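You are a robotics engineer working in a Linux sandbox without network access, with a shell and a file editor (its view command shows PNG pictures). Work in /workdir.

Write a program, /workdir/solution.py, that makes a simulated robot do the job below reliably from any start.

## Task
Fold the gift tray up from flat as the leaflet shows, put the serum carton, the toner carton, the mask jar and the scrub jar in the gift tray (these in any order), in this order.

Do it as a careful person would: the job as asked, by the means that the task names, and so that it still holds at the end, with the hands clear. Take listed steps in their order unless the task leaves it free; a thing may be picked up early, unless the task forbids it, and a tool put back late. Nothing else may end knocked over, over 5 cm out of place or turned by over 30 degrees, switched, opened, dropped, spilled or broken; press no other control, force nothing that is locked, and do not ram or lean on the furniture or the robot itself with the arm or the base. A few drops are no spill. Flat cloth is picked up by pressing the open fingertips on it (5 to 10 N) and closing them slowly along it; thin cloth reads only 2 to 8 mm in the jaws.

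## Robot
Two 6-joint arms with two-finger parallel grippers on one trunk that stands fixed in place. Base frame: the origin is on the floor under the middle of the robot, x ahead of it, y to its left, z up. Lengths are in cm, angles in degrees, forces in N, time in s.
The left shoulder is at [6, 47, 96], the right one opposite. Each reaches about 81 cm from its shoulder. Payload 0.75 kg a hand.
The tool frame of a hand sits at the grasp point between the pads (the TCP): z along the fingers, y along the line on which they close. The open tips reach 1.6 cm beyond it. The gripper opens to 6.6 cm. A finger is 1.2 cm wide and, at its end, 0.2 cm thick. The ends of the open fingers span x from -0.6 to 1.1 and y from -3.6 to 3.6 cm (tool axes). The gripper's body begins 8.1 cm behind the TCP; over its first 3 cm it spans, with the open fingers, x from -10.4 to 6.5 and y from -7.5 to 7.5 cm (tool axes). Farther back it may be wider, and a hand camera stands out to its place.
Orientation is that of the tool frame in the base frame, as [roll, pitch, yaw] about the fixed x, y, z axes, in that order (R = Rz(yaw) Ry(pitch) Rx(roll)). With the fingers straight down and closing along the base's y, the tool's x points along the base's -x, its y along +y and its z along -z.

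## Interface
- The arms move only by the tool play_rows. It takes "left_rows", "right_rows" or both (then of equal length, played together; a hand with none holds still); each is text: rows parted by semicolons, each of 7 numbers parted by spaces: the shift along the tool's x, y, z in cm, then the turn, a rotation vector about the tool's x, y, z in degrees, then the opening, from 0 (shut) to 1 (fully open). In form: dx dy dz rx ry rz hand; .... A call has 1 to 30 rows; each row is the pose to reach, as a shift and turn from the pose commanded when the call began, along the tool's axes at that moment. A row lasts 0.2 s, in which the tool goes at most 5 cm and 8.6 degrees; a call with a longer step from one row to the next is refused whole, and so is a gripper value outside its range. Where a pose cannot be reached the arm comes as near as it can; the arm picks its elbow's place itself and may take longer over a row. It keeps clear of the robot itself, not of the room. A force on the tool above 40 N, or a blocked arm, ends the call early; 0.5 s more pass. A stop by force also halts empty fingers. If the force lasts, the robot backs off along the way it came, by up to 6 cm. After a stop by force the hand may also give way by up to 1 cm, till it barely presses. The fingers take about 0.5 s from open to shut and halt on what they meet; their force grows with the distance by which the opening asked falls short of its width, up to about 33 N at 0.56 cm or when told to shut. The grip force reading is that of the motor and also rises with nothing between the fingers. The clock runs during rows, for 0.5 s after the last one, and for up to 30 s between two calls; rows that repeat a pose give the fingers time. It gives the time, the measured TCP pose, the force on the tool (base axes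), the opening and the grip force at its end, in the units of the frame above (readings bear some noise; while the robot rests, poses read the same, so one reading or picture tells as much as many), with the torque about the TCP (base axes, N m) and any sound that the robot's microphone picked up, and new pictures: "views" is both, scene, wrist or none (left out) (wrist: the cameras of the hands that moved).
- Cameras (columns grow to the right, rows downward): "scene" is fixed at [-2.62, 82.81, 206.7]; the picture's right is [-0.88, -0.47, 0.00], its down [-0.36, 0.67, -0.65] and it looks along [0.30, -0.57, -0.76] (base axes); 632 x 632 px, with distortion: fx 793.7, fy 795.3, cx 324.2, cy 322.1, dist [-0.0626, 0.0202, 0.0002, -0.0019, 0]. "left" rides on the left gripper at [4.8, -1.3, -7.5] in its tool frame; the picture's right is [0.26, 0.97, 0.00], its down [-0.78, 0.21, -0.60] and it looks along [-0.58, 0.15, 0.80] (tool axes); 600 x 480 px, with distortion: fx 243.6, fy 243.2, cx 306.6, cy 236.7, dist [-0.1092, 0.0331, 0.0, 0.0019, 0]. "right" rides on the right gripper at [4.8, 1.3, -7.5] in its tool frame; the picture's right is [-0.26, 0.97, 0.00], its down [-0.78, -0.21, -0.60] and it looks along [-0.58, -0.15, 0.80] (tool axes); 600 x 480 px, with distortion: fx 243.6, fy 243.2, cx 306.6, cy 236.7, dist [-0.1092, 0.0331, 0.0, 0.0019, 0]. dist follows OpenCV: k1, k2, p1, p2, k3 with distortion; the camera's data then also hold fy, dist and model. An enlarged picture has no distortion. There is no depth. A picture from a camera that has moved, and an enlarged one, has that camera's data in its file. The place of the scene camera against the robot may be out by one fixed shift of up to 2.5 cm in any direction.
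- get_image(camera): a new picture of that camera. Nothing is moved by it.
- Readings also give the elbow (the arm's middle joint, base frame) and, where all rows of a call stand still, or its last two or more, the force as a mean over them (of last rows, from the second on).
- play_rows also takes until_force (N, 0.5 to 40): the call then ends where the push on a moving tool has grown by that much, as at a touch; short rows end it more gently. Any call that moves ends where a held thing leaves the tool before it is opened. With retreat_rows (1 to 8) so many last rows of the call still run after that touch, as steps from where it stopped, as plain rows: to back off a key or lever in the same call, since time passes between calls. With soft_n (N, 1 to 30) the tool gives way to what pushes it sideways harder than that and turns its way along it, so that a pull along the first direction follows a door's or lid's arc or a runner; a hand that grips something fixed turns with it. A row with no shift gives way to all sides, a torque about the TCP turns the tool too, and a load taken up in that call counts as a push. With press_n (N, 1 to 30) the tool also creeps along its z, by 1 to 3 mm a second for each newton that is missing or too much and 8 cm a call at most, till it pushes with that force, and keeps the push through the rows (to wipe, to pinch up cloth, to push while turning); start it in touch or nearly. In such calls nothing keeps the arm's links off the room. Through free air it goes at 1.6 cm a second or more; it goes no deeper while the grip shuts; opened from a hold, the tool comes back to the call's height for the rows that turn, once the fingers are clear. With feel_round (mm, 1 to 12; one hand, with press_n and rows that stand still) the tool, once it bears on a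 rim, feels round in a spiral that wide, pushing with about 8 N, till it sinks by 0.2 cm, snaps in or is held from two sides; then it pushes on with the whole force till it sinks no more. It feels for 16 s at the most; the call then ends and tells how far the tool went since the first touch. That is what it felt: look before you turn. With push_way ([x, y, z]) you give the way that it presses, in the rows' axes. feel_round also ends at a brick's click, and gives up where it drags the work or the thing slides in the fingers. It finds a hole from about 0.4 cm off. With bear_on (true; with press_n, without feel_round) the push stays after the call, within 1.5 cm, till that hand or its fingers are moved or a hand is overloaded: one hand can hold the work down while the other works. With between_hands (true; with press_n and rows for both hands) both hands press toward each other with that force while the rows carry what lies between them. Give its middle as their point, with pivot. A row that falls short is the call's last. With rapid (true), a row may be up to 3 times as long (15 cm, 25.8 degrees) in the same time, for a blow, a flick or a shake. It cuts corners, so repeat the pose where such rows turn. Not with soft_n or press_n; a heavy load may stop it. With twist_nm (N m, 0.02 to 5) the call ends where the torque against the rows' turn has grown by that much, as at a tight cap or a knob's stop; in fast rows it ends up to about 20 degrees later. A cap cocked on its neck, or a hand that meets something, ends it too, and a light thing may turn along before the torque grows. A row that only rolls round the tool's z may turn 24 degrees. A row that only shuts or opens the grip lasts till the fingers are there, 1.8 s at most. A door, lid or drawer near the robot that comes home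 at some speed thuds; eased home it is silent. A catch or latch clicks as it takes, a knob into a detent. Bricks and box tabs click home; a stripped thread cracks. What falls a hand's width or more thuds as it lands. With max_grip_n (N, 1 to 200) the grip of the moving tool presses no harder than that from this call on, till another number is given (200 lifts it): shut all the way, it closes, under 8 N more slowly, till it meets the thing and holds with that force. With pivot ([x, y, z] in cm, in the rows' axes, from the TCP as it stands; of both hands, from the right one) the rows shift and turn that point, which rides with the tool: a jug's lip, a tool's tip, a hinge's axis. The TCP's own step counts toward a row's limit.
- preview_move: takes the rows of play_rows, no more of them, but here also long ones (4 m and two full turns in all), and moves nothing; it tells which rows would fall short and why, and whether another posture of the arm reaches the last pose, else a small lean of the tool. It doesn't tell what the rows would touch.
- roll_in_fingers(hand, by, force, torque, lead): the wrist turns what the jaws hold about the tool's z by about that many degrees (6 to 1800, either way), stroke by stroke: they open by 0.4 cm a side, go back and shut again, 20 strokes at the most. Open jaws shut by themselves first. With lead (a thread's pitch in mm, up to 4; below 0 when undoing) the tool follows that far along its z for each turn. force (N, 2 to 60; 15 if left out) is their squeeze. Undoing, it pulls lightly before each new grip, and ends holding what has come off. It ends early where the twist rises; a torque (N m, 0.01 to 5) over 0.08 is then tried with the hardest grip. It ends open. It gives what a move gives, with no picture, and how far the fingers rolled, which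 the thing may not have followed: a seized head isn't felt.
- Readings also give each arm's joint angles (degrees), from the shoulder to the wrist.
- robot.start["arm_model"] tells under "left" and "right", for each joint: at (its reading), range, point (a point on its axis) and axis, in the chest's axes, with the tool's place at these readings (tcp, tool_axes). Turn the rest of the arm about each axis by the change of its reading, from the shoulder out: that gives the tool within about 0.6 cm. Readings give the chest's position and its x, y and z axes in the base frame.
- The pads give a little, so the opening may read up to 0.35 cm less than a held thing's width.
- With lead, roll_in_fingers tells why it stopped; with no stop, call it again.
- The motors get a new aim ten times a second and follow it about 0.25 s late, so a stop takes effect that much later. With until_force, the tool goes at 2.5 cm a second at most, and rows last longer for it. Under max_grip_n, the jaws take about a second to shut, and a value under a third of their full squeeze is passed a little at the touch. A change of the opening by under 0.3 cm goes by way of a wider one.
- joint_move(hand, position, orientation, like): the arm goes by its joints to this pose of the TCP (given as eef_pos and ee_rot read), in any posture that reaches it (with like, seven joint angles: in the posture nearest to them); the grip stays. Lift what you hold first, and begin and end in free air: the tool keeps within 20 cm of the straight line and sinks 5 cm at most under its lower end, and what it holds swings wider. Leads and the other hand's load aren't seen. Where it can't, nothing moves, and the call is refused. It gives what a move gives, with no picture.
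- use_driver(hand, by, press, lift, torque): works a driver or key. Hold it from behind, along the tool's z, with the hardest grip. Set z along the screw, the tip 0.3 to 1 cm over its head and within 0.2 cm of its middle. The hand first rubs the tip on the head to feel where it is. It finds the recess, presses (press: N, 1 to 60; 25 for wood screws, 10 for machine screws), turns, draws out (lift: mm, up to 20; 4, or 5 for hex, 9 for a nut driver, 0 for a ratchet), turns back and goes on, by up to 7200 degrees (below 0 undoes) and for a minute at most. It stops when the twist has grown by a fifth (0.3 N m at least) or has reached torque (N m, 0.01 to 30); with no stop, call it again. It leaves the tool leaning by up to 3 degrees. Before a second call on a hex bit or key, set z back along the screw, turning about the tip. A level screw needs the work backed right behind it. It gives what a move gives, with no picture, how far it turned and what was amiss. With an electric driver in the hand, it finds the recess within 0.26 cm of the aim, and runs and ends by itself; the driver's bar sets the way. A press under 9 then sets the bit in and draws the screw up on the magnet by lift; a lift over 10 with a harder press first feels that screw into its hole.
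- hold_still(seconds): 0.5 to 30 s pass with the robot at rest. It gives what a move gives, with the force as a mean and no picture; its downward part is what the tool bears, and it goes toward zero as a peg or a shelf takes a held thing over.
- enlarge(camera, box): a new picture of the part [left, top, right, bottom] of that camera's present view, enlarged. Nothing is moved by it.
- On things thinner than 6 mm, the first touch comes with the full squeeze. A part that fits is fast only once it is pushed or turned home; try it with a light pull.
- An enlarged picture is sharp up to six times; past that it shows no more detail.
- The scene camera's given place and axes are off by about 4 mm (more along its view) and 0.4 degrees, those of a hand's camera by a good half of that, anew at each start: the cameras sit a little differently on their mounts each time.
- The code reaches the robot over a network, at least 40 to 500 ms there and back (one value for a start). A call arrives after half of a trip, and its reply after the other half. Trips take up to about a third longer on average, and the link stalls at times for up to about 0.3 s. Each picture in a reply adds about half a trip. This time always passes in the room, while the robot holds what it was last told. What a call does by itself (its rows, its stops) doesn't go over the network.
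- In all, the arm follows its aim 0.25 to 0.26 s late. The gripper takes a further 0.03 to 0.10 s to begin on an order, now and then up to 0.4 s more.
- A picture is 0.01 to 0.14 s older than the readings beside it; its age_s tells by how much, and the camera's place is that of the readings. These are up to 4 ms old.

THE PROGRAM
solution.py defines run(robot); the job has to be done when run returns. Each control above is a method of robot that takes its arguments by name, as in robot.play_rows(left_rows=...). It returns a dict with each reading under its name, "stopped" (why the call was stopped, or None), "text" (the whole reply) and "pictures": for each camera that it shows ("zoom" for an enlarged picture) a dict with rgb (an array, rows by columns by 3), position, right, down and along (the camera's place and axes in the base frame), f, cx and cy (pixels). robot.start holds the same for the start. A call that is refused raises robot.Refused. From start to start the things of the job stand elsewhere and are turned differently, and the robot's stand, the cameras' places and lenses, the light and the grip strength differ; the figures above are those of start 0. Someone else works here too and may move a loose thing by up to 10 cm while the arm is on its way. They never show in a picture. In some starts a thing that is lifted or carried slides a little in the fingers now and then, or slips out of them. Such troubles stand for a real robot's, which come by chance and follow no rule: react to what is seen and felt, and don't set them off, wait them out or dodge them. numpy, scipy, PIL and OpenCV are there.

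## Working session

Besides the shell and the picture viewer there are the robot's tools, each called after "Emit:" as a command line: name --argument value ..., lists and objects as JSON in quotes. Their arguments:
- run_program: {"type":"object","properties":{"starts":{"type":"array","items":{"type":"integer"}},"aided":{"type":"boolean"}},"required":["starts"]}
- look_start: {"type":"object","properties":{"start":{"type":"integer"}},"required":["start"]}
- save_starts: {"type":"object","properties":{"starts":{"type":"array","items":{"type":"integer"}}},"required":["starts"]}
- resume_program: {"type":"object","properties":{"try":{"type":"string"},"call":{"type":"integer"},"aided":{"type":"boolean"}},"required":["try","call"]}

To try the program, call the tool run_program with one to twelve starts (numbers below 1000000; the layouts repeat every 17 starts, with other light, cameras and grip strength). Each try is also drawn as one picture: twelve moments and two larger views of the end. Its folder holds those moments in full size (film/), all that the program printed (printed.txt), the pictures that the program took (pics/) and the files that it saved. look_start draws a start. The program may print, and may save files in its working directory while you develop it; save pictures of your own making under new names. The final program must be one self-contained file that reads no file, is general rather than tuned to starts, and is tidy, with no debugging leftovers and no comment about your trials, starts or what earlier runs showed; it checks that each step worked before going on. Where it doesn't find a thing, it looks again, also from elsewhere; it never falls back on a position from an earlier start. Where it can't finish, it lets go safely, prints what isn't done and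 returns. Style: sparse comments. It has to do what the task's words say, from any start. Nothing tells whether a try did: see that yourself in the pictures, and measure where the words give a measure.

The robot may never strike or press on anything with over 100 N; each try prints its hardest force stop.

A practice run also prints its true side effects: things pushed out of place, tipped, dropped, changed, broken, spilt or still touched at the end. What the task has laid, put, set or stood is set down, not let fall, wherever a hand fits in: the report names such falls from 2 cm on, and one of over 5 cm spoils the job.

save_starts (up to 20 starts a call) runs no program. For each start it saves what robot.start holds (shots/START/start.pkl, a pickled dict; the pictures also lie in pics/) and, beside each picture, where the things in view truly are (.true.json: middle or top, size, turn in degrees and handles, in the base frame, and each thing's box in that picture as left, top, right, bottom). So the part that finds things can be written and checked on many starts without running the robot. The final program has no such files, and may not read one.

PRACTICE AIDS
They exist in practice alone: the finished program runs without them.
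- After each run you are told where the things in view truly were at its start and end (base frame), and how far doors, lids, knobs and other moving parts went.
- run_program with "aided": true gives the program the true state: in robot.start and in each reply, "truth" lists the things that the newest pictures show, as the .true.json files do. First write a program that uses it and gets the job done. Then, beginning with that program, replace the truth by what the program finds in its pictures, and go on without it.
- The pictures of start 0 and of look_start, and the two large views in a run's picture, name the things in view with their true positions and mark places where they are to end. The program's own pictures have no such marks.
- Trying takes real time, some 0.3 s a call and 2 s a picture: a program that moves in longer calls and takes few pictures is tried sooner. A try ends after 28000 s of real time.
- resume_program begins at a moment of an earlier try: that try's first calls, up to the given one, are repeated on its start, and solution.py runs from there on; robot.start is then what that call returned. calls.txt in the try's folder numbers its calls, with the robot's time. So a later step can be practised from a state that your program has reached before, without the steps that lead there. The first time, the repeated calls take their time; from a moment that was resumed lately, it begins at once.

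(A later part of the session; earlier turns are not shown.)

```bash
cd /workdir; awk "/STEP put the serum carton in the tray 1/{f=1} f" runs/086_start152/log.txt > runs/tmp/log.txt; W=170 ./lg tmp . | sed 's/ l[iow][wt]=.*T/ T/' | head -40; echo; awk "/STEP clear the toner carton away 1/{f=1} /STEP draw/{f=0} f" runs/087_start139/log.txt > runs/tmp/log.txt; W=170 ./lg tmp 'SPOT|STEP|transfer|!!' 
```

```text
STEP put the serum carton in the tray 1
[305] approach l [4 38.3 8.8][3 44.8 8.8] w6.62 e[0 0 -0.1] o0.5 F[5 -2 -1.] fw=87 T35.9,-8.9,-2
[306] approach l [4.1 38.2 4.4][3.1 44.8 4.3] w6.62 e[0.1 -0 -0 ] o0.5 F[-0 -1 2.] fw=87 T35.9,-8.9,-2
SPOT v23 serum carton n=1 [41.2 32.9 75.4] 7 s=0.73 ([41.3, 32.9, 75.7], -177.0)
[308] transfer l [4 38.4 -0.1][3.3 45 -0.1] w6.62 e[0 -0.1 0 ] o0.5 F[1 -1 2.] fw=87 T35.9,-8.9,-2
[309] transfer l [3.9 40.1 -0.2][3.5 43.5 -0.2] w3.42 e[0.1 -0.1 -0.1] o0.5 F[-0 0 4.] fw=87 T35.9,-8.9,-2
 >> stopped in row 6 (left hand): the held thing left the tool; the commanded pose is now the measured one
[310] transfer l [3.6 41.9 6.8] w0.03 e[-0.1 0.1 -0 ] o0.5 F[-2 0 -0.] fw=87 T35.9,-8.9,-2
!! stopped in row 6 (left hand): the held thing left the tool; the commanded pose is now the measured one
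[311] back_off r [3.7 -31.5 20.4][-1.2 -27.1 20.4] w6.60 e[-0 0 0.] o0.5 F[1 -0 0.] fw=87 T35.9,-8.9,-2
[312] back_off l [3.6 41.3 11.1][3.5 42.6 11.1] w1.32 e[-0.1 0.1 -0.3] o0.5 F[0 0 -3.] fw=87 T35.9,-8.9,-2
LOOK v24 t=626 [35.6 -8.9 74.5 -2.2] w=0.015 row=89 rwt=88 riw=92 T35.9,-8.9,-2
SPOT v25 serum carton n=3 [40.4 31.1 75.4] 7 s=0.13 ([41.2, 32.8, 75.7], -176.0)
SPOT v serum carton n=7 [40.7 32.5 75.4] 4 s=0.82 ([41.2, 32.8, 75.7], -176.0)
STEP put the serum carton in the tray 2
[326] approach l [3.6 38.2 8.9][3 44.7 8.9] w6.61 e[-0 -0.1 0 ] o0.5 F[0 -1 2.] fw=87 T35.9,-8.9,-2
[327] approach l [3.7 38.2 4.5][3 44.8 4.5] w6.61 e[-0 -0.1 0.1] o0.5 F[1 -0 2.] fw=87 T35.9,-8.9,-2
SPOT v26 serum carton n=1 [40.9 32.9 75.4] 2 s=0.75 ([41.2, 32.8, 75.7], -176.0)
[329] transfer l [3.8 38.8 -0.1][2.9 45.3 -0 ] w6.61 e[0 -0.1 0.1] o0.5 F[1 -1 3.] fw=87 T35.9,-8.9,-2
[330] transfer l [3.7 40.3 -0.1][3.2 43.7 -0.1] w3.43 e[0 -0.1 -0 ] o0.5 F[2 -1 6.] fw=87 T35.9,-8.9,-2
[331] transfer l [3.5 40.4 6.7][3.1 43.8 6.7] w3.43 e[-0.1 0 -0.2] o0.5 F[-1 -1 -4.] fw=87 T35.9,-8.9,-2
[332] set_down l [-0.2 5.6 7.8][-0.2 9 7.8] w3.43 e[-0.3 0 -0.2] o0.5 F[-6 9 0.] fw=87 T35.9,-8.9,-2
[333] set_down l [-0.1 5.5 3.9][-0.1 8.9 3.9] w3.43 e[-0.2 -0.1 -0.1] o0.5 F[0 -0 1.] fw=87 T35.9,-8.9,-2
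[334] set_down l [-0.1 5.5 1.1][-0.1 9 1.1] w3.43 e[-0.2 -0.1 0.3] o0.5 F[-2 3 7.] fw=87 T35.9,-8.9,-2
[335] set_down l [-0 4.9 9.8][-0 9.5 9.8] w4.61 e[-0.2 -0.1 -0.2] o0.5 F[0 -0 -3.] fw=87 T35.9,-8.9,-2
LOOK v27 t=664 [35.6 -8.9 74.5 -2.2] w=0.016 row=89 rwt=88 riw=92 T35.9,-8.9,-2
SPOT v serum carton n=3 [36 -2 76.5] -2 s=0.71 ([36.3, -1.7, 76.8], 177.0)
STEP put the toner carton in the tray 1
[341] approach r [21.9 -20.6 9.6][28.5 -20 9.6] w6.60 e[-0.2 -0 -0.1] o0.5 F[-11 -4 0.] fw=87 T35.9,-8.9,-2
[342] approach r [22.1 -20.5 5.1][28.7 -20 5.1] w6.60 e[-0 0 -0.1] o0.5 F[1 1 1.] fw=87 T35.9,-8.9,-2
SPOT v28 toner carton n=1 [61.2 -30.4 76.2] 91 s=0.62 ([61.0, -30.5, 76.5], -88.0)
[344] transfer r [23 -20.5 0.7][29.6 -20 0.7] w6.60 e[-0.1 0.1 -0 ] o0.5 F[2 1 2.] fw=87 T35.9,-8.9,-2
[345] transfer r [24.6 -20.5 0.5][28 -20.3 0.5] w3.43 e[-0.1 -0 -0.2] o0.5 F[4 2 6.] fw=87 T35.9,-8.9,-2
[346] transfer r [24.6 -20.6 7.4][28 -20.3 7.4] w3.43 e[-0.1 -0.1 -0.3] o0.5 F[0 -1 -5.] fw=87 T35.9,-8.9,-2
[347] set_down r [0.1 -9.1 7.8][0.1 -5.6 7.8] w3.43 e[-0.1 -0 -0.2] o0.5 F[4 5 -3.] fw=87 T35.9,-8.9,-2
[348] set_down r [0.2 -9 4 ][0.2 -5.5 3.9] w3.43 e[0 0 -0.] o0.5 F[1 0 2.] fw=87 T35.9,-8.9,-2
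[349] set_down r [0.1 -8.9 0.9][0.1 -5.5 0.9] w3.43 e[-0.1 0.1 0.1] o0.5 F[1 -0 6.] fw=87 T35.9,-8.9,-2
[350] set_down r [0.1 -9.5 9.8][0 -4.9 9.8] w4.62 e[-0.1 0.1 -0.2] o0.5 F[-0 0 -3.] fw=87 T35.9,-8.9,-2
LOOK v29 t=702 [35.6 -8.9 74.5 -2.2] w=0.019 row=89 rwt=88 riw=92 T35.9,-8.9,-2
SPOT v toner carton n=3 [35.2 -15.8 76.5] 0 s=0.76 ([35.7, -16.0, 76.8], -1.0)

STEP clear the toner carton away 1
SPOT v3 toner carton n=1 [61.8 -32.4 76.6] 123 s=0.70 ([61.4, -32.9, 76.5], 122.0)
[30] transfer r [9.2 -30.4 0.5][14.7 -26.9 0.4] w6.60 e[-0.2 -0.1 -0.3] o0.0 F[-5 -1 1.] T50.0,-3.4,-1
[31] transfer r [10.3 -29.6 0.3][13.2 -27.7 0.2] w3.42 e[-0.4 -0.1 -0.5] o0.0 F[-10 -4 1.] T50.0,-3.4,-1
[32] transfer r [10.6 -29.5 7.4][13.5 -27.6 7.4] w3.42 e[-0.2 -0 -0.3] o0.0 F[1 -1 -3.] T50.0,-3.4,-1
SPOT v toner carton n=3 [51.3 -36.1 76.5] 136 s=0.57 ([51.2, -36.7, 76.5], 134.0)
STEP clear the scrub jar away 1
SPOT v5 scrub jar n=1 [41.7 -32.1 76.8] 0 s=0.81 ([42.3, -32.5, 76.8], -27.0)
SPOT v6 scrub jar n=1 [41.8 -32.2 76.8] 0 s=0.80 ([42.3, -32.5, 76.8], -27.0)
[50] transfer r [-7.9 -32.2 1 ][-8 -25.6 1 ] w6.60 e[-0 0.1 0.1] o0.0 F[0 1 2.] T50.0,-3.4,-1
[51] transfer r [-8.1 -31 0.9][-8.2 -26.9 0.9] w4.12 e[-0.2 0 -0.1] o0.0 F[0 -0 3.] T50.0,-3.4,-1
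[52] transfer r [-8.1 -30.9 7.8][-8.2 -26.8 7.8] w4.12 e[-0.2 0.1 -0.1] o0.0 F[-0 0 -4.] T50.0,-3.4,-1
SPOT v8 scrub jar n=3 [38.9 -35.8 76.8] 0 s=0.18 ([38.5, -36.0, 76.8], -29.0)
SPOT v scrub jar n=7 [38.4 -36.2 76.8] 0 s=0.92 ([38.5, -36.0, 76.8], -29.0)
```

Emit:
run_program --starts '[140,141,142,143,144]' --aided true

```text
start 140: the program ran to its end; ended at 670 s after 355 calls; force stops 0; side effects: none; picture: runs/088_start140/film.png
truly, at the start (base frame, cm): gift tray middle [39.2, 6.2, 74.9], turned -88.0 degrees; serum carton middle [29.0, 41.6, 76.5], turned 84.0 degrees; gift tray inside top [39.6, 6.2, 75.1], turned -88.0 degrees; toner carton middle [32.0, -27.8, 76.5], turned -112.0 degrees; mask jar middle [55.9, 26.7, 76.8], turned 121.0 degrees; scrub jar middle [57.7, -3.8, 76.8], turned -161.0 degrees; gift tray right outer wall middle [39.6, -9.0, 74.9], turned to 0.0 degrees (shut 90.0, open 0.0); gift tray right front ear middle [30.1, -9.5, 74.9], turned to 0.0 degrees (shut 90.0, open 0.0); gift tray right wall top middle [39.7, -11.9, 74.9], turned to 0.0 degrees (shut 90.0, open 0.0); gift tray right inner wall middle [39.8, -14.7, 74.9], turned to 0.0 degrees (shut 90.0, open 0.0); gift tray front wall middle [29.5, 5.9, 74.9], turned to 0.0 degrees (shut 90.0, open 0.0); blue work board middle [41.2, 6.2, 74.4], turned -88.0 degrees; gift tray left inner wall middle [38.7, 27.0, 74.9], turned to 0.0 degrees (shut 90.0, open 0.0); gift tray left wall top middle [38.7, 24.2, 74.9], turned to 0.0 degrees (shut 90.0, open 0.0); gift tray right back ear middle [49.2, -9.0, 74.9], turned to 0.0 degrees (shut 90.0, open 0.0); gift tray left outer wall middle [38.8, 21.3, 74.9], turned to 0.0 degrees (shut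 90.0, open 0.0)
truly, at the end (base frame, cm): gift tray middle [38.3, 4.8, 74.9], turned -85.0 degrees; serum carton middle [38.0, 11.7, 76.8], turned 4.0 degrees; gift tray inside top [38.7, 4.8, 75.1], turned -85.0 degrees; toner carton middle [39.4, -2.1, 76.8], turned -176.0 degrees; mask jar middle [41.2, 4.6, 77.1], turned 126.0 degrees; scrub jar middle [36.3, 5.2, 77.1], turned -153.0 degrees; gift tray right wall top middle [39.4, -7.4, 80.0], turned to 93.3 degrees (shut 90.0, open 0.0); gift tray left wall top middle [37.2, 17.0, 80.0], turned to 92.1 degrees (shut 90.0, open 0.0); gift tray right outer wall middle [39.4, -7.7, 77.5], turned to 89.5 degrees (shut 90.0, open 0.0); gift tray right inner wall middle [39.3, -7.0, 77.5], turned to 85.8 degrees (shut 90.0, open 0.0); gift tray left outer wall middle [37.2, 17.4, 77.5], turned to 89.5 degrees (shut 90.0, open 0.0); gift tray left inner wall middle [37.2, 16.6, 77.5], turned to 87.1 degrees (shut 90.0, open 0.0); gift tray left back ear middle [41.1, 17.4, 77.3], turned to 89.6 degrees (shut 90.0, open 0.0); gift tray front wall middle [31.2, 4.2, 77.5], turned to 91.4 degrees (shut 90.0, open 0.0); gift tray back wall middle [45.4, 5.4, 77.5], turned to 91.1 degrees (shut 90.0, open 0.0); blue work board middle [41.3, 6.2, 74.4], turned -88.0 degrees
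truly, parts that move: gift tray right outer wall turns from 90 (shut) to 0 (open) degrees: 0 at the start, -0.1 to 90.5 on the way, 89.5 at the end; gift tray right front ear turns from 90 (shut) to 0 (open) degrees: 0 at the start, -76.1 to 168.2 on the way, 89.6 at the end; gift tray right wall top turns from 90 (shut) to 0 (open) degrees: 0 at the start, 0 to 99.7 on the way, 93.3 at the end; gift tray right inner wall turns from 90 (shut) to 0 (open) degrees: 0 at the start, 0 to 108.9 on the way, 85.8 at the end; gift tray front wall turns from 90 (shut) to 0 (open) degrees: 0 at the start, -0.1 to 160.1 on the way, 91.4 at the end; gift tray left inner wall turns from 90 (shut) to 0 (open) degrees: 0 at the start, 0 to 109.3 on the way, 87.1 at the end; gift tray left wall top turns from 90 (shut) to 0 (open) degrees: 0 at the start, 0 to 99.4 on the way, 92.1 at the end; gift tray right back ear turns from 90 (shut) to 0 (open) degrees: 0 at the start, -78.9 to 163.5 on the way, 89.6 at the end
retried: {'fold in the left back ear': 2}
The tray is folded and packed.

start 141: the program ran to its end; ended at 724 s after 328 calls; force stops 0; side effects: none; picture: runs/088_start141/film.png
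truly, at the start (base frame, cm): gift tray middle [39.6, -3.1, 74.9], turned -91.0 degrees; serum carton middle [40.7, 34.7, 76.2], turned -3.0 degrees; gift tray inside top [40.0, -3.1, 75.1], turned -91.0 degrees; toner carton middle [56.2, -12.9, 76.5], turned -84.0 degrees; mask jar middle [52.8, 22.7, 76.8], turned 162.0 degrees; scrub jar middle [43.4, -34.9, 76.8], turned 140.0 degrees; gift tray right wall top middle [39.4, -21.2, 74.9], turned to -0.0 degrees (shut 90.0, open 0.0); gift tray right outer wall middle [39.4, -18.3, 74.9], turned to 0.0 degrees (shut 90.0, open 0.0); gift tray right inner wall middle [39.3, -24.0, 74.9], turned to -0.0 degrees (shut 90.0, open 0.0); gift tray right front ear middle [29.8, -18.4, 74.9], turned to 0.0 degrees (shut 90.0, open 0.0); gift tray right back ear middle [49.0, -18.7, 74.9], turned to 0.0 degrees (shut 90.0, open 0.0); gift tray left front ear middle [30.3, 12.4, 74.9], turned to 0.0 degrees (shut 90.0, open 0.0); gift tray left wall top middle [39.9, 14.9, 74.9], turned to -0.0 degrees (shut 90.0, open 0.0); gift tray left outer wall middle [39.9, 12.0, 74.9], turned to 0.0 degrees (shut 90.0, open 0.0); gift tray left inner wall middle [39.9, 17.7, 74.9], turned to -0.0 degrees (shut 90.0, open 0.0); blue work board middle [41.6, -3.2, 74.4], turned -91.0 degrees
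truly, at the end (base frame, cm): gift tray middle [39.9, -3.4, 74.9], turned -93.0 degrees; serum carton middle [40.7, 3.9, 76.8], turned -3.0 degrees; gift tray inside top [40.3, -3.4, 75.1], turned -93.0 degrees; toner carton middle [39.9, -10.4, 76.8], turned 177.0 degrees; mask jar middle [37.4, -3.5, 77.1], turned 159.0 degrees; scrub jar middle [42.7, -3.1, 77.1], turned 138.0 degrees; gift tray left wall top middle [40.5, 8.9, 80.0], turned to 93.1 degrees (shut 90.0, open 0.0); gift tray right wall top middle [39.4, -15.6, 80.0], turned to 93.6 degrees (shut 90.0, open 0.0); gift tray left outer wall middle [40.5, 9.2, 77.5], turned to 89.5 degrees (shut 90.0, open 0.0); gift tray left inner wall middle [40.4, 8.5, 77.5], turned to 86.1 degrees (shut 90.0, open 0.0); gift tray right outer wall middle [39.3, -15.9, 77.5], turned to 89.5 degrees (shut 90.0, open 0.0); gift tray right inner wall middle [39.4, -15.2, 77.5], turned to 85.6 degrees (shut 90.0, open 0.0); gift tray front wall middle [32.8, -3.0, 77.5], turned to 91.4 degrees (shut 90.0, open 0.0); gift tray back wall middle [47.0, -3.7, 77.5], turned to 91.2 degrees (shut 90.0, open 0.0); blue work board middle [41.7, -3.2, 74.4], turned -91.0 degrees; leaflet middle [73.9, 21.0, 87.3], turned -90.0 degrees
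truly, parts that move: gift tray right wall top turns from 90 (shut) to 0 (open) degrees: -0 at the start, -0 to 99.6 on the way, 93.6 at the end; gift tray right outer wall turns from 90 (shut) to 0 (open) degrees: 0 at the start, 0 to 90.5 on the way, 89.5 at the end; gift tray right inner wall turns from 90 (shut) to 0 (open) degrees: -0 at the start, -0 to 110.3 on the way, 85.6 at the end; gift tray right front ear turns from 90 (shut) to 0 (open) degrees: 0 at the start, -76.6 to 165.9 on the way, 89.6 at the end; gift tray right back ear turns from 90 (shut) to 0 (open) degrees: 0 at the start, -76.8 to 163.8 on the way, 89.6 at the end; gift tray left front ear turns from 90 (shut) to 0 (open) degrees: 0 at the start, -76.6 to 166.6 on the way, 89.6 at the end; gift tray left wall top turns from 90 (shut) to 0 (open) degrees: -0 at the start, -0 to 100 on the way, 93.1 at the end; gift tray left outer wall turns from 90 (shut) to 0 (open) degrees: 0 at the start, 0 to 90.5 on the way, 89.5 at the end
retried: {}
The tray is folded and packed.

start 142: the program ran to its end; ended at 761 s after 397 calls; force stops 1, the hardest at 40 N; side effects: none; picture: runs/088_start142/film.png
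truly, at the start (base frame, cm): gift tray middle [46.1, -2.9, 74.9], turned -88.0 degrees; serum carton middle [55.9, 25.2, 76.5], turned -95.0 degrees; gift tray inside top [46.5, -2.9, 75.1], turned -88.0 degrees; toner carton middle [63.0, -16.7, 76.5], turned -97.0 degrees; mask jar middle [43.8, 24.1, 76.8], turned -99.0 degrees; scrub jar middle [50.7, -37.8, 76.8], turned 113.0 degrees; gift tray right front ear middle [37.0, -18.6, 74.9], turned to 0.0 degrees (shut 90.0, open 0.0); gift tray right outer wall middle [46.6, -18.0, 74.9], turned to 0.0 degrees (shut 90.0, open 0.0); gift tray right wall top middle [46.7, -20.9, 74.9], turned to 0.0 degrees (shut 90.0, open 0.0); gift tray right inner wall middle [46.8, -23.7, 74.9], turned to 0.0 degrees (shut 90.0, open 0.0); gift tray front wall middle [36.4, -3.2, 74.9], turned to 0.0 degrees (shut 90.0, open 0.0); gift tray right back ear middle [56.2, -18.0, 74.9], turned to 0.0 degrees (shut 90.0, open 0.0); gift tray left front ear middle [36.0, 12.2, 74.9], turned to 0.0 degrees (shut 90.0, open 0.0); blue work board middle [48.1, -2.8, 74.4], turned -88.0 degrees; gift tray left wall top middle [45.5, 15.1, 74.9], turned to 0.0 degrees (shut 90.0, open 0.0); gift tray left outer wall middle [45.6, 12.3, 74.9], turned to 0.0 degrees (shut 90.0, open 0.0)
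truly, at the end (base frame, cm): gift tray middle [40.1, -1.8, 74.9], turned -89.0 degrees; serum carton middle [40.5, 5.5, 76.8], turned 2.0 degrees; gift tray inside top [40.5, -1.8, 75.1], turned -89.0 degrees; toner carton middle [40.4, -8.3, 76.8], turned -177.0 degrees; mask jar middle [37.5, -2.1, 77.1], turned -96.0 degrees; scrub jar middle [43.2, -0.8, 77.1], turned 114.0 degrees; gift tray left wall top middle [39.8, 10.4, 80.0], turned to 92.4 degrees (shut 90.0, open 0.0); gift tray right wall top middle [40.4, -14.1, 80.0], turned to 93.4 degrees (shut 90.0, open 0.0); gift tray left outer wall middle [39.8, 10.8, 77.5], turned to 89.5 degrees (shut 90.0, open 0.0); gift tray right outer wall middle [40.4, -14.4, 77.5], turned to 89.5 degrees (shut 90.0, open 0.0); gift tray left inner wall middle [39.8, 10.1, 77.5], turned to 86.8 degrees (shut 90.0, open 0.0); gift tray right inner wall middle [40.4, -13.7, 77.5], turned to 85.8 degrees (shut 90.0, open 0.0); gift tray left back ear middle [43.7, 10.5, 77.4], turned to 89.6 degrees (shut 90.0, open 0.0); gift tray front wall middle [33.0, -2.0, 77.5], turned to 91.4 degrees (shut 90.0, open 0.0); gift tray back wall middle [47.2, -1.7, 77.5], turned to 90.2 degrees (shut 90.0, open 0.0); blue work board middle [48.2, -2.8, 74.4], turned -88.0 degrees
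truly, parts that move: gift tray right front ear turns from 90 (shut) to 0 (open) degrees: 0 at the start, -73.9 to 168.5 on the way, 89.6 at the end; gift tray right outer wall turns from 90 (shut) to 0 (open) degrees: 0 at the start, 0 to 90.5 on the way, 89.5 at the end; gift tray right wall top turns from 90 (shut) to 0 (open) degrees: 0 at the start, 0 to 99.6 on the way, 93.4 at the end; gift tray right inner wall turns from 90 (shut) to 0 (open) degrees: 0 at the start, 0 to 109.7 on the way, 85.8 at the end; gift tray front wall turns from 90 (shut) to 0 (open) degrees: 0 at the start, -2.8 to 159.4 on the way, 91.4 at the end; gift tray right back ear turns from 90 (shut) to 0 (open) degrees: 0 at the start, -78.9 to 163 on the way, 89.6 at the end; gift tray left front ear turns from 90 (shut) to 0 (open) degrees: 0 at the start, -73.9 to 170.4 on the way, 89.6 at the end; gift tray left wall top turns from 90 (shut) to 0 (open) degrees: 0 at the start, 0 to 99.7 on the way, 92.4 at the end
stopped in row 12 (left hand): the force on the tool passed its limit at 40 N (the readings are from after the
retried: {'slide the tray to its place for the front ears': 2, 'fold in the left front ear': 2}
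The tray is folded and packed.

start 143: the program ran to its end; ended at 737 s after 325 calls; force stops 0; side effects: none; picture: runs/088_start143/film.png
truly, at the start (base frame, cm): gift tray middle [38.6, -2.1, 74.9], turned -90.0 degrees; serum carton middle [33.0, 35.6, 76.3], turned 27.0 degrees; gift tray inside top [39.0, -2.1, 75.1], turned -90.0 degrees; toner carton middle [47.7, -38.5, 76.5], turned -43.0 degrees; mask jar middle [48.2, 32.8, 76.8], turned -82.0 degrees; scrub jar middle [52.5, -24.9, 76.8], turned -165.0 degrees; gift tray left inner wall middle [38.4, 18.8, 74.9], turned to -0.0 degrees (shut 90.0, open 0.0); gift tray left wall top middle [38.4, 16.0, 74.9], turned to -0.0 degrees (shut 90.0, open 0.0); gift tray left outer wall middle [38.5, 13.1, 74.9], turned to 0.0 degrees (shut 90.0, open 0.0); gift tray left back ear middle [48.1, 13.4, 74.9], turned to 0.0 degrees (shut 90.0, open 0.0); gift tray left front ear middle [28.9, 13.3, 74.9], turned to 0.0 degrees (shut 90.0, open 0.0); gift tray right front ear middle [29.1, -17.6, 74.9], turned to 0.0 degrees (shut 90.0, open 0.0); gift tray right outer wall middle [38.7, -17.2, 74.9], turned to 0.0 degrees (shut 90.0, open 0.0); gift tray right wall top middle [38.7, -20.1, 74.9], turned to -0.0 degrees (shut 90.0, open 0.0); gift tray right inner wall middle [38.8, -22.9, 74.9], turned to 0.0 degrees (shut 90.0, open 0.0); gift tray front wall middle [28.9, -2.2, 74.9], turned to 0.0 degrees (shut 90.0, open 0.0)
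truly, at the end (base frame, cm): gift tray middle [39.1, -2.7, 74.9], turned -87.0 degrees; serum carton middle [38.5, 4.8, 76.8], turned 2.0 degrees; gift tray inside top [39.5, -2.7, 75.1], turned -87.0 degrees; toner carton middle [39.7, -10.3, 76.8], turned 4.0 degrees; mask jar middle [36.3, -2.6, 77.1], turned -79.0 degrees; scrub jar middle [42.4, -2.8, 77.1], turned -161.0 degrees; gift tray left wall top middle [38.4, 9.6, 80.0], turned to 92.3 degrees (shut 90.0, open 0.0); gift tray right wall top middle [39.8, -14.9, 80.0], turned to 91.9 degrees (shut 90.0, open 0.0); gift tray left outer wall middle [38.4, 9.9, 77.5], turned to 89.5 degrees (shut 90.0, open 0.0); gift tray right outer wall middle [39.8, -15.3, 77.5], turned to 89.5 degrees (shut 90.0, open 0.0); gift tray left inner wall middle [38.5, 9.2, 77.5], turned to 86.9 degrees (shut 90.0, open 0.0); gift tray right inner wall middle [39.8, -14.6, 77.5], turned to 87.3 degrees (shut 90.0, open 0.0); gift tray right back ear middle [43.7, -14.7, 77.3], turned to 89.6 degrees (shut 90.0, open 0.0); gift tray front wall middle [32.0, -3.1, 77.5], turned to 91.4 degrees (shut 90.0, open 0.0); gift tray back wall middle [46.2, -2.3, 77.5], turned to 90.7 degrees (shut 90.0, open 0.0); blue work board middle [40.7, -2.2, 74.4], turned -90.0 degrees
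truly, parts that move: gift tray left inner wall turns from 90 (shut) to 0 (open) degrees: -0 at the start, -0 to 109.3 on the way, 86.9 at the end; gift tray left wall top turns from 90 (shut) to 0 (open) degrees: -0 at the start, -0 to 99.8 on the way, 92.3 at the end; gift tray left outer wall turns from 90 (shut) to 0 (open) degrees: 0 at the start, 0 to 90.5 on the way, 89.5 at the end; gift tray left back ear turns from 90 (shut) to 0 (open) degrees: 0 at the start, -78.8 to 164.3 on the way, 89.6 at the end; gift tray left front ear turns from 90 (shut) to 0 (open) degrees: 0 at the start, -69.6 to 164.2 on the way, 89.6 at the end; gift tray right front ear turns from 90 (shut) to 0 (open) degrees: 0 at the start, -69.6 to 164.2 on the way, 89.6 at the end; gift tray right outer wall turns from 90 (shut) to 0 (open) degrees: 0 at the start, 0 to 90.5 on the way, 89.5 at the end; gift tray right wall top turns from 90 (shut) to 0 (open) degrees: -0 at the start, -0 to 99.4 on the way, 91.9 at the end
retried: {}
The tray is folded and packed.

start 144: the program ran to its end; ended at 735 s after 383 calls; force stops 0; side effects: none; picture: runs/088_start144/film.png
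truly, at the start (base frame, cm): gift tray middle [39.5, 7.0, 74.9], turned -90.0 degrees; serum carton middle [54.2, 44.6, 76.2], turned 179.0 degrees; gift tray inside top [39.9, 7.0, 75.1], turned -90.0 degrees; toner carton middle [57.5, -18.8, 76.5], turned -120.0 degrees; mask jar middle [41.7, 36.9, 76.8], turned 107.0 degrees; scrub jar middle [57.3, -3.8, 76.8], turned 95.0 degrees; gift tray right front ear middle [29.9, -8.4, 74.9], turned to 0.0 degrees (shut 90.0, open 0.0); gift tray right outer wall middle [39.5, -8.1, 74.9], turned to 0.0 degrees (shut 90.0, open 0.0); gift tray right wall top middle [39.5, -11.0, 74.9], turned to -0.0 degrees (shut 90.0, open 0.0); gift tray right inner wall middle [39.5, -13.9, 74.9], turned to -0.0 degrees (shut 90.0, open 0.0); gift tray front wall middle [29.8, 7.0, 74.9], turned to 0.0 degrees (shut 90.0, open 0.0); gift tray right back ear middle [49.1, -8.4, 74.9], turned to 0.0 degrees (shut 90.0, open 0.0); blue work board middle [41.5, 7.0, 74.4], turned -90.0 degrees; gift tray back wall middle [49.2, 7.0, 74.9], turned to -0.0 degrees (shut 90.0, open 0.0); gift tray left inner wall middle [39.5, 27.9, 74.9], turned to -0.0 degrees (shut 90.0, open 0.0); gift tray left wall top middle [39.5, 25.0, 74.9], turned to -0.0 degrees (shut 90.0, open 0.0)
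truly, at the end (base frame, cm): gift tray middle [41.6, 7.8, 74.9], turned -90.0 degrees; serum carton middle [42.5, 15.6, 76.8], turned -177.0 degrees; gift tray inside top [42.0, 7.8, 75.1], turned -90.0 degrees; toner carton middle [42.4, 0.2, 76.8], turned 179.0 degrees; mask jar middle [45.3, 7.9, 77.1], turned 104.0 degrees; scrub jar middle [39.9, 7.5, 77.1], turned 75.0 degrees; gift tray left wall top middle [41.5, 20.1, 80.0], turned to 93.9 degrees (shut 90.0, open 0.0); gift tray right wall top middle [41.7, -4.5, 80.0], turned to 93.4 degrees (shut 90.0, open 0.0); gift tray left outer wall middle [41.5, 20.4, 77.5], turned to 89.5 degrees (shut 90.0, open 0.0); gift tray left inner wall middle [41.5, 19.7, 77.5], turned to 85.3 degrees (shut 90.0, open 0.0); gift tray right outer wall middle [41.7, -4.8, 77.5], turned to 89.5 degrees (shut 90.0, open 0.0); gift tray left back ear middle [45.6, 20.1, 77.5], turned to 89.6 degrees (shut 90.0, open 0.0); gift tray right inner wall middle [41.7, -4.1, 77.5], turned to 85.8 degrees (shut 90.0, open 0.0); gift tray right back ear middle [45.8, -4.4, 77.5], turned to 89.6 degrees (shut 90.0, open 0.0); gift tray back wall middle [48.9, 7.8, 77.5], turned to 87.6 degrees (shut 90.0, open 0.0); gift tray front wall middle [34.5, 7.7, 77.5], turned to 91.4 degrees (shut 90.0, open 0.0)
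truly, parts that move: gift tray right front ear turns from 90 (shut) to 0 (open) degrees: 0 at the start, -67.6 to 161.3 on the way, 89.6 at the end; gift tray right outer wall turns from 90 (shut) to 0 (open) degrees: 0 at the start, 0 to 90.5 on the way, 89.5 at the end; gift tray right wall top turns from 90 (shut) to 0 (open) degrees: -0 at the start, -0 to 99.6 on the way, 93.4 at the end; gift tray right inner wall turns from 90 (shut) to 0 (open) degrees: -0 at the start, -0 to 110.5 on the way, 85.8 at the end; gift tray front wall turns from 90 (shut) to 0 (open) degrees: 0 at the start, 0 to 159.3 on the way, 91.4 at the end; gift tray right back ear turns from 90 (shut) to 0 (open) degrees: 0 at the start, -77 to 162.3 on the way, 89.6 at the end; gift tray back wall turns from 90 (shut) to 0 (open) degrees: -0 at the start, -0.1 to 160.4 on the way, 87.6 at the end; gift tray left inner wall turns from 90 (shut) to 0 (open) degrees: -0 at the start, -0 to 109.8 on the way, 85.3 at the end
retried: {'clear the scrub jar away': 3}
The tray is folded and packed.
```

```bash
cd /workdir; awk "/STEP slide the tray to its place for the front ears 1/{f=1} /STEP fold in the right back/{f=0} f" runs/088_start142/log.txt > runs/tmp/log.txt; W=200 ./lg tmp . ; grep -E "CAL|board" runs/088_start142/log.txt | cut -c1-150
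```

```text
STEP slide the tray to its place for the front ears 1
[126] drag r [-5.4 -0.1 8.6][-9.3 -0.1 8.6] w3.99 e[-0.2 -0.1 -0.4] o0.2 F[-4 -8 1.] T39.8,-3.1,-2
[128] drag r [-2.2 0.9 8.7][-5.2 0.8 8.7] w2.98 e[-0.1 -0 -0.3] o0.2 F[1 -1 -4.] T42.7,-2.0,1
LOOK v13 t=247 [42.6 -2.4 75 0.7] w=0.007 | T42.7,-2.0,1
STEP fold in the right front ear 1
[133] fold_ear r [-11 -9.6 7 ] w0.02 e[0.2 -0.1 -0 ] o0.2 F[1 1 2.] T42.7,-2.0,1
[134] hold l [-4.7 7.6 2.6] w0.03 e[-0.1 -0.1 0.1] o-0.1 F[0 -2 2.] T42.7,-2.0,1
[135] touch l [-5.8 8.1 0.3] w0.03 e[0.3 0.4 0.2] o-0.1 F[1 1 9.] fw=82 T42.4,-2.0,1
[136] hold l [-5.9 8.2 0.3] w0.03 e[0.2 0.4 0.1] o-0.1 F[1 -1 18.] fw=82 T42.3,-1.9,1
[137] fold_ear r [-11 -9.6 1.6] w0.02 e[0.2 -0.1 -0 ] o0.2 F[1 0 2.] fw=82 T42.3,-1.9,1
[138] fold_ear r [-4.9 -15.4 1.6][-9.9 -15.4 1.6] w4.99 e[-0.2 0.1 -0 ] o0.2 F[-5 -4 1.] fw=82 rfe=58 T42.3,-1.9,1
[139] fold_ear r [-4.1 -8.3 1.6][-8 -8.2 1.6] w3.92 e[0.2 -0.3 -0 ] o0.2 F[-4 -4 2.] fw=82 rfe=149 T42.3,-1.9,1
[140] fold_ear r [-5.9 -8.1 1.8][-8 -8.1 1.8] w2.02 e[0.2 -0.1 -0 ] o0.2 F[3 2 -4.] fw=82 rfe=168 T42.3,-1.9,2
[141] fold_ear r [-3.4 -12 9.9][-9.4 -12 9.9] w5.96 e[0 0 -0.1] o0.2 F[6 4 -2.] fw=82 T42.3,-1.9,2
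[142] let_go l [-5.8 8.1 8.9] w0.03 e[0.1 -0 -0.1] o-0.1 F[0 0 -2.] fw=82 T42.3,-1.9,2
LOOK v14 t=271 [42.3 -2.3 75 1.5] w=0.007 fw=84 | fw=82 T42.3,-1.9,2
STEP fold in the left front ear 1
[147] fold_ear l [-11.1 9.5 7 ] w0.00 e[0.1 -0 -0 ] o-0.1 F[0 -0 1.] fw=82 T42.3,-1.9,2
[148] hold r [-4.5 -7.7 2.4] w0.03 e[0.1 0 -0.1] o0.2 F[1 2 2.] fw=82 T42.3,-1.9,2
[149] touch r [-5.6 -8.1 0.1] w0.03 e[0.4 -0.4 0 ] o0.2 F[2 -3 13.] fw=75 T42.1,-2.0,1
[150] hold r [-5.7 -8.2 0.3] w0.03 e[0.4 -0.4 0.1] o-0.0 F[0 -0 19.] fw=74 T42.1,-2.0,1
[151] fold_ear l [-11.2 9.4 1.7] w0.00 e[0 -0.1 0.1] o-0.1 F[-0 -1 2.] fw=74 T42.1,-2.0,1
 >> stopped in row 12 (left hand): the force on the tool passed its limit at 40 N (the readings are from after the stop); the commanded pose is now the measured one
[152] fold_ear l [-12.7 14.1 2.1][-8.5 13.8 2.1] w4.26 e[0 -0 0.] o-0.1 F[2 -4 -3.] fw=81 lfe=5 T42.9,-2.7,-4
!! stopped in row 12 (left hand): the force on the tool passed its limit at 40 N (the readings are from after the stop); the commanded pose is now the measured one
[153] back_off l [-13.6 14.2 11.5][-8 13.8 11.5] w5.55 e[-0.2 0 0.3] o-0.1 F[0 0 -4.] fw=81 lfe=5 T42.9,-2.7,-4
[154] back_off r [-4.6 -8.5 10.9][-6 -8.5 10.8] w1.37 e[-0.1 -0.2 -0.3] o-0.0 F[0 -0 -4.] fw=78 lfe=4 T42.7,-2.7,-5
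LOOK v15 t=295 [42.7 -3.1 75 -4.9] w=0.007 fw=79 lfe=5 | fw=78 lfe=4 T42.7,-2.7,-5
STEP slide the tray to its place for the front ears 2
[163] drag r [-5.4 0.1 8.9][-9.4 0 9 ] w4.01 e[-0.3 0.1 -0.1] o-0.0 F[-4 -8 0.] fw=78 lfe=4 T42.7,-2.7,-5
[165] drag r [-5 0 8.8][-8 -0.2 8.8] w2.94 e[-0.1 -0.1 -0.2] o-0.0 F[-1 0 -4.] lfe=4 T42.9,-2.5,1
LOOK v16 t=314 [42.8 -2.9 75 0.4] w=0.007 lfe=5 | lfe=4 T42.9,-2.5,1
STEP fold in the left front ear 2
[170] fold_ear l [-11.3 9.4 7 ] w0.00 e[-0 -0.1 0 ] o-0.1 F[1 -1 1.] lfe=4 T42.9,-2.5,1
[171] hold r [-4.6 -7.7 2.5] w0.00 e[-0 0 0.] o-0.0 F[2 1 1.] lfe=4 T42.9,-2.5,1
[172] touch r [-5.6 -8 0.3] w0.00 e[0.5 -0.3 0.2] o-0.0 F[1 -2 10.] fw=72 lfe=4 T42.9,-2.5,1
[173] hold r [-5.6 -8.1 0.3] w0.00 e[0.4 -0.3 0.1] o-0.1 F[4 2 18.] fw=72 lfe=4 T42.8,-2.5,0
[174] fold_ear l [-11.4 9.5 1.7] w0.00 e[-0.2 0 0.1] o-0.1 F[0 -1 3.] fw=72 lfe=4 T42.8,-2.5,0
[175] fold_ear l [-9.7 15.5 1.6][-4.8 15.4 1.6] w4.96 e[-0 -0.1 0 ] o-0.1 F[-4 3 0.] fw=72 lfe=65 T42.8,-2.5,0
[176] fold_ear l [-8.3 8.2 1.3][-4.6 8.2 1.3] w3.74 e[-0.1 0.2 -0.3] o-0.1 F[-5 6 2.] fw=72 lfe=151 T43.0,-2.6,-1
[177] fold_ear l [-8 8.1 1.7][-6.1 8.1 1.7] w1.95 e[0.1 0.1 -0.1] o-0.1 F[3 -3 -4.] fw=73 lfe=170 T43.3,-2.8,-2
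[178] fold_ear l [-9.4 12 9.8][-3.5 12 9.8] w5.91 e[-0.1 0 -0.2] o-0.1 F[4 -5 -2.] fw=73 T43.3,-2.8,-2
[179] let_go r [-5.6 -8.3 8.7] w0.00 e[-0 -0.1 -0.3] o-0.1 F[-2 -0 -3.] fw=74 T43.3,-2.9,-2
LOOK v17 t=339 [43.2 -3.3 75 -2.3] w=0.007 fw=76 | fw=74 T43.3,-2.9,-2
CAL True [46.  -3.3 74.9  1.7] [-0.   0.1  0.  -0.7  1.3 -0.1] [ 0.1  0.4  0.1 -0.  -0.2 -0.4] [-0.7 -3.2  3.   0.1  0.1 -0.3]  T46.1,-2.9,2
CAL True [46.  -3.3 75.   1.7] [-0.   0.1  0.  -0.7  1.3 -0.1] [ 0.   0.3  0.1 -0.  -0.2 -0.3] [-1.2 -3.2  2.9  0.1  0.1 -0.4]  T46.1,-2.9,2
SPOT v2 board n=7 [48.4 -2.6 74.6] 2 s=0.43 
CAL True [39.4 -3.3 75.  -0.6] [ 0.   0.1  0.  -0.7  1.3 -0.1] [ 0.2  0.1  0.2 -0.  -0.1 -0.4] [-0.8 -3.3  3.1  0.1  0.1 -0.3]  T39.5,-2.9,0
```

```bash
cd /workdir; W=170 ./lg 088_start144 'STEP|SPOT.*scrub|!!|LOOK' | cut -c1-150 | head -50; W=170 ./lg 088_start140 'STEP|LOOK' | sed -n 8,24p
```

```text
LOOK v1 t=16 [40 6.5 74.6 -0.2] w=0.007 | T39.5,7.0,0
SPOT v scrub jar n=7 [57.9 -4.3 76.5] 0 s=0.97 ([57.3, -3.8, 76.8], 95.0)
STEP clear the mask jar away 1
LOOK v3 t=55 [40 6.5 74.6 -0.2] w=0.007 | T39.5,7.0,0
STEP clear the scrub jar away 1
SPOT v4 scrub jar n=1 [56.7 -4.1 76.6] 0 s=0.85 ([57.3, -3.8, 76.8], 95.0)
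LOOK v5 t=87 [40 6.5 74.6 -0.1] w=0.007 | T39.5,7.0,0
SPOT v scrub jar n=3 [46 -23 76.6] 0 s=0.74 ([47.6, -26.1, 76.8], 74.0)
STEP clear the scrub jar away 2
SPOT v6 scrub jar n=1 [47.1 -25.9 76.6] 0 s=0.60 ([47.6, -26.1, 76.8], 74.0)
SPOT v7 scrub jar n=1 [47.2 -26.3 76.6] 0 s=0.97 ([47.6, -26.1, 76.8], 74.0)
LOOK v8 t=121 [40 6.5 74.6 -0.2] w=0.007 | T39.5,7.0,0
SPOT v scrub jar n=3 [44.5 -23 76.6] 0 s=0.70 ([46.2, -26.0, 76.8], 74.0)
STEP clear the scrub jar away 3
SPOT v9 scrub jar n=1 [45.6 -25.7 76.6] 0 s=0.61 ([46.2, -26.0, 76.8], 74.0)
SPOT v10 scrub jar n=1 [45.6 -26.1 76.6] 0 s=0.94 ([46.2, -26.0, 76.8], 74.0)
LOOK v11 t=156 [40 6.5 74.6 -0.1] w=0.007 | T39.5,7.0,0
SPOT v scrub jar n=3 [45.1 -26.5 76.6] 0 s=0.70 ([44.7, -26.1, 76.8], 74.0)
STEP raise the front wall 1
LOOK v12 t=203 [40.4 6.7 74.6 0.7] w=0.007 fw=45 bw=22 | bw=22 fw=44 T39.9,7.2,1
STEP raise the front wall 2
LOOK v13 t=229 [40.5 6.7 74.6 0.8] w=0.009 bw=25 | bw=22 T40.0,7.2,1
STEP raise the back wall 1
LOOK v14 t=263 [40.4 6.8 74.6 1 ] w=0.008 | T39.9,7.2,1
STEP fold in the right front ear 1
LOOK v15 t=288 [40.5 6.8 74.6 1.6] w=0.009 fw=85 | fw=84 T40.0,7.3,2
STEP fold in the left front ear 1
LOOK v16 t=313 [40.9 6.5 74.6 -0.9] w=0.009 fw=84 | fw=84 T40.4,7.0,-1
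STEP fold in the right back ear 1
LOOK v17 t=338 [41.9 6.5 74.6 -3.9] w=0.009 fw=84 bw=84 | bw=82 fw=84 T41.5,6.9,-4
STEP fold in the left back ear 1
LOOK v18 t=363 [42.5 6.7 74.6 -4.1] w=0.010 fw=84 bw=79 | bw=77 fw=84 rbe=83 T42.0,7.1,-4
STEP close the right end 1
LOOK v19 t=389 [42.5 6.7 74.6 -4.1] w=0.009 rbe=82 | rbe=83 T42.0,7.1,-4
LOOK v20 t=411 [41.9 6.4 74.6 -1.8] w=0.008 rbe=82 row=20 | rbe=83 row=19 T41.4,6.9,-2
STEP close the right end 2
LOOK v21 t=453 [41.8 6.4 74.6 -1.9] w=0.024 rbe=83 row=49 rwt=48 riw=5 | row=48 rwt=52 T41.4,6.9,-2
LOOK v22 t=489 [41.9 6.6 74.6 -1.8] w=0.012 rbe=83 row=90 rwt=88 riw=92 | bw=87 riw=94 row=89 rwt=86 T41.4,7.0,-2
STEP seat the right tabs 1
LOOK v23 t=499 [41.9 6.5 74.6 -2 ] w=0.012 rbe=83 row=90 rwt=88 riw=92 | bw=87 riw=86 row=90 rwt=94 T41.5,6.9,-2
STEP close the left end 1
LOOK v24 t=521 [42 6.9 74.6 -0.8] w=0.012 rbe=83 row=90 rwt=88 riw=92 low=21 | bw=87 low=20 riw=86 row=90 rwt=94 T41.5,7.4,-1
STEP close the left end 2
LOOK v25 t=562 [41.9 6.9 74.6 -0.8] w=0.024 rbe=83 row=91 rwt=88 riw=92 low=45 lwt=48 liw=4 | low=83 lwt=50 riw=86 row=90 rwt=94 T41.6,7.3,-1
LOOK v26 t=598 [42 6.9 74.6 -0.6] w=0.017 rbe=83 row=89 rwt=88 riw=92 low=91 lwt=88 liw=92 | liw=98 low=90 lwt=81 riw=86 row=90 rwt=93 T41.6,7.3,-1
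STEP seat the left tabs 1
LOOK v27 t=609 [42 6.9 74.6 -0.6] w=0.017 rbe=83 row=89 rwt=88 riw=92 low=92 lwt=88 liw=92 | liw=85 low=90 lwt=94 riw=86 row=90 rwt=93 T41.6,7.3,0
STEP put the scrub jar in the tray 1
SPOT v28 scrub jar n=1 [44.2 -26.3 76.6] 0 s=0.90 ([44.8, -26.1, 76.8], 74.0)
LOOK v29 t=644 [42 7 74.6 -0.5] w=0.018 rbe=83 row=89 rwt=88 riw=92 low=91 lwt=88 liw=92 | liw=85 low=90 lwt=94 riw=86 row=90 rwt=93 T41.6,7.3,0
STEP raise the back wall 1
LOOK v6 t=181 [38.9 6.7 74.9 5.6] w=0.007 | T39.1,6.5,5
STEP fold in the right front ear 1
LOOK v7 t=206 [38.4 6.9 74.9 9.5] w=0.007 fw=84 | fw=82 T38.6,6.7,9
STEP fold in the left front ear 1
LOOK v8 t=230 [39 6.4 74.9 5.5] w=0.008 fw=77 | fw=74 T39.2,6.1,5
STEP fold in the right back ear 1
LOOK v9 t=254 [39.1 6.4 74.9 5 ] w=0.008 fw=77 bw=87 | bw=86 fw=74 T39.3,6.2,5
STEP fold in the left back ear 1
LOOK v10 t=277 [39.9 6.1 74.9 5.5] w=0.008 fw=77 bw=84 lbe=62 | bw=82 fw=74 lbe=67 T40.1,5.8,5
STEP fold in the left back ear 2
LOOK v11 t=302 [39.8 5.9 74.9 7.5] w=0.008 fw=77 bw=83 | bw=81 fw=75 T39.9,5.7,7
STEP close the right end 1
LOOK v12 t=328 [39.6 5.9 74.9 6.8] w=0.008 | T39.8,5.6,6
LOOK v13 t=350 [39.4 5.8 74.9 8 ] w=0.008 row=20 | row=20 T39.5,5.6,8
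STEP close the right end 2
LOOK v14 t=390 [39.3 5.7 74.9 7.7] w=0.017 row=46 rwt=48 riw=5 | riw=3 row=47 rwt=50 T39.3,5.5,7
```

```bash
cd /workdir && ls && wc -l src/*.py && cat mk3 && ls runs | tail -5
```

```text
dev
kk
lg
mk
mk2
mk3
mkres
mont
pics
pr
runs
seg
shots
solution.py
src
start0
  288 src/a_kin.py
  140 src/b_model.py
  403 src/c_fold.py
  174 src/d_pack.py
  394 src/e_see.py
  126 src/f_job.py
 1525 total
#!/bin/bash
cd /workdir; cat src/a_kin.py src/b_model.py src/c_fold.py src/d_pack.py src/e_see.py src/f_job.py "$@" > solution.py; python3 -m pyflakes solution.py 2>/dev/null | grep -v redefin; python3 -c "import ast;ast.parse(open('solution.py').read())"
088_start141
088_start142
088_start143
088_start144
tmp
```

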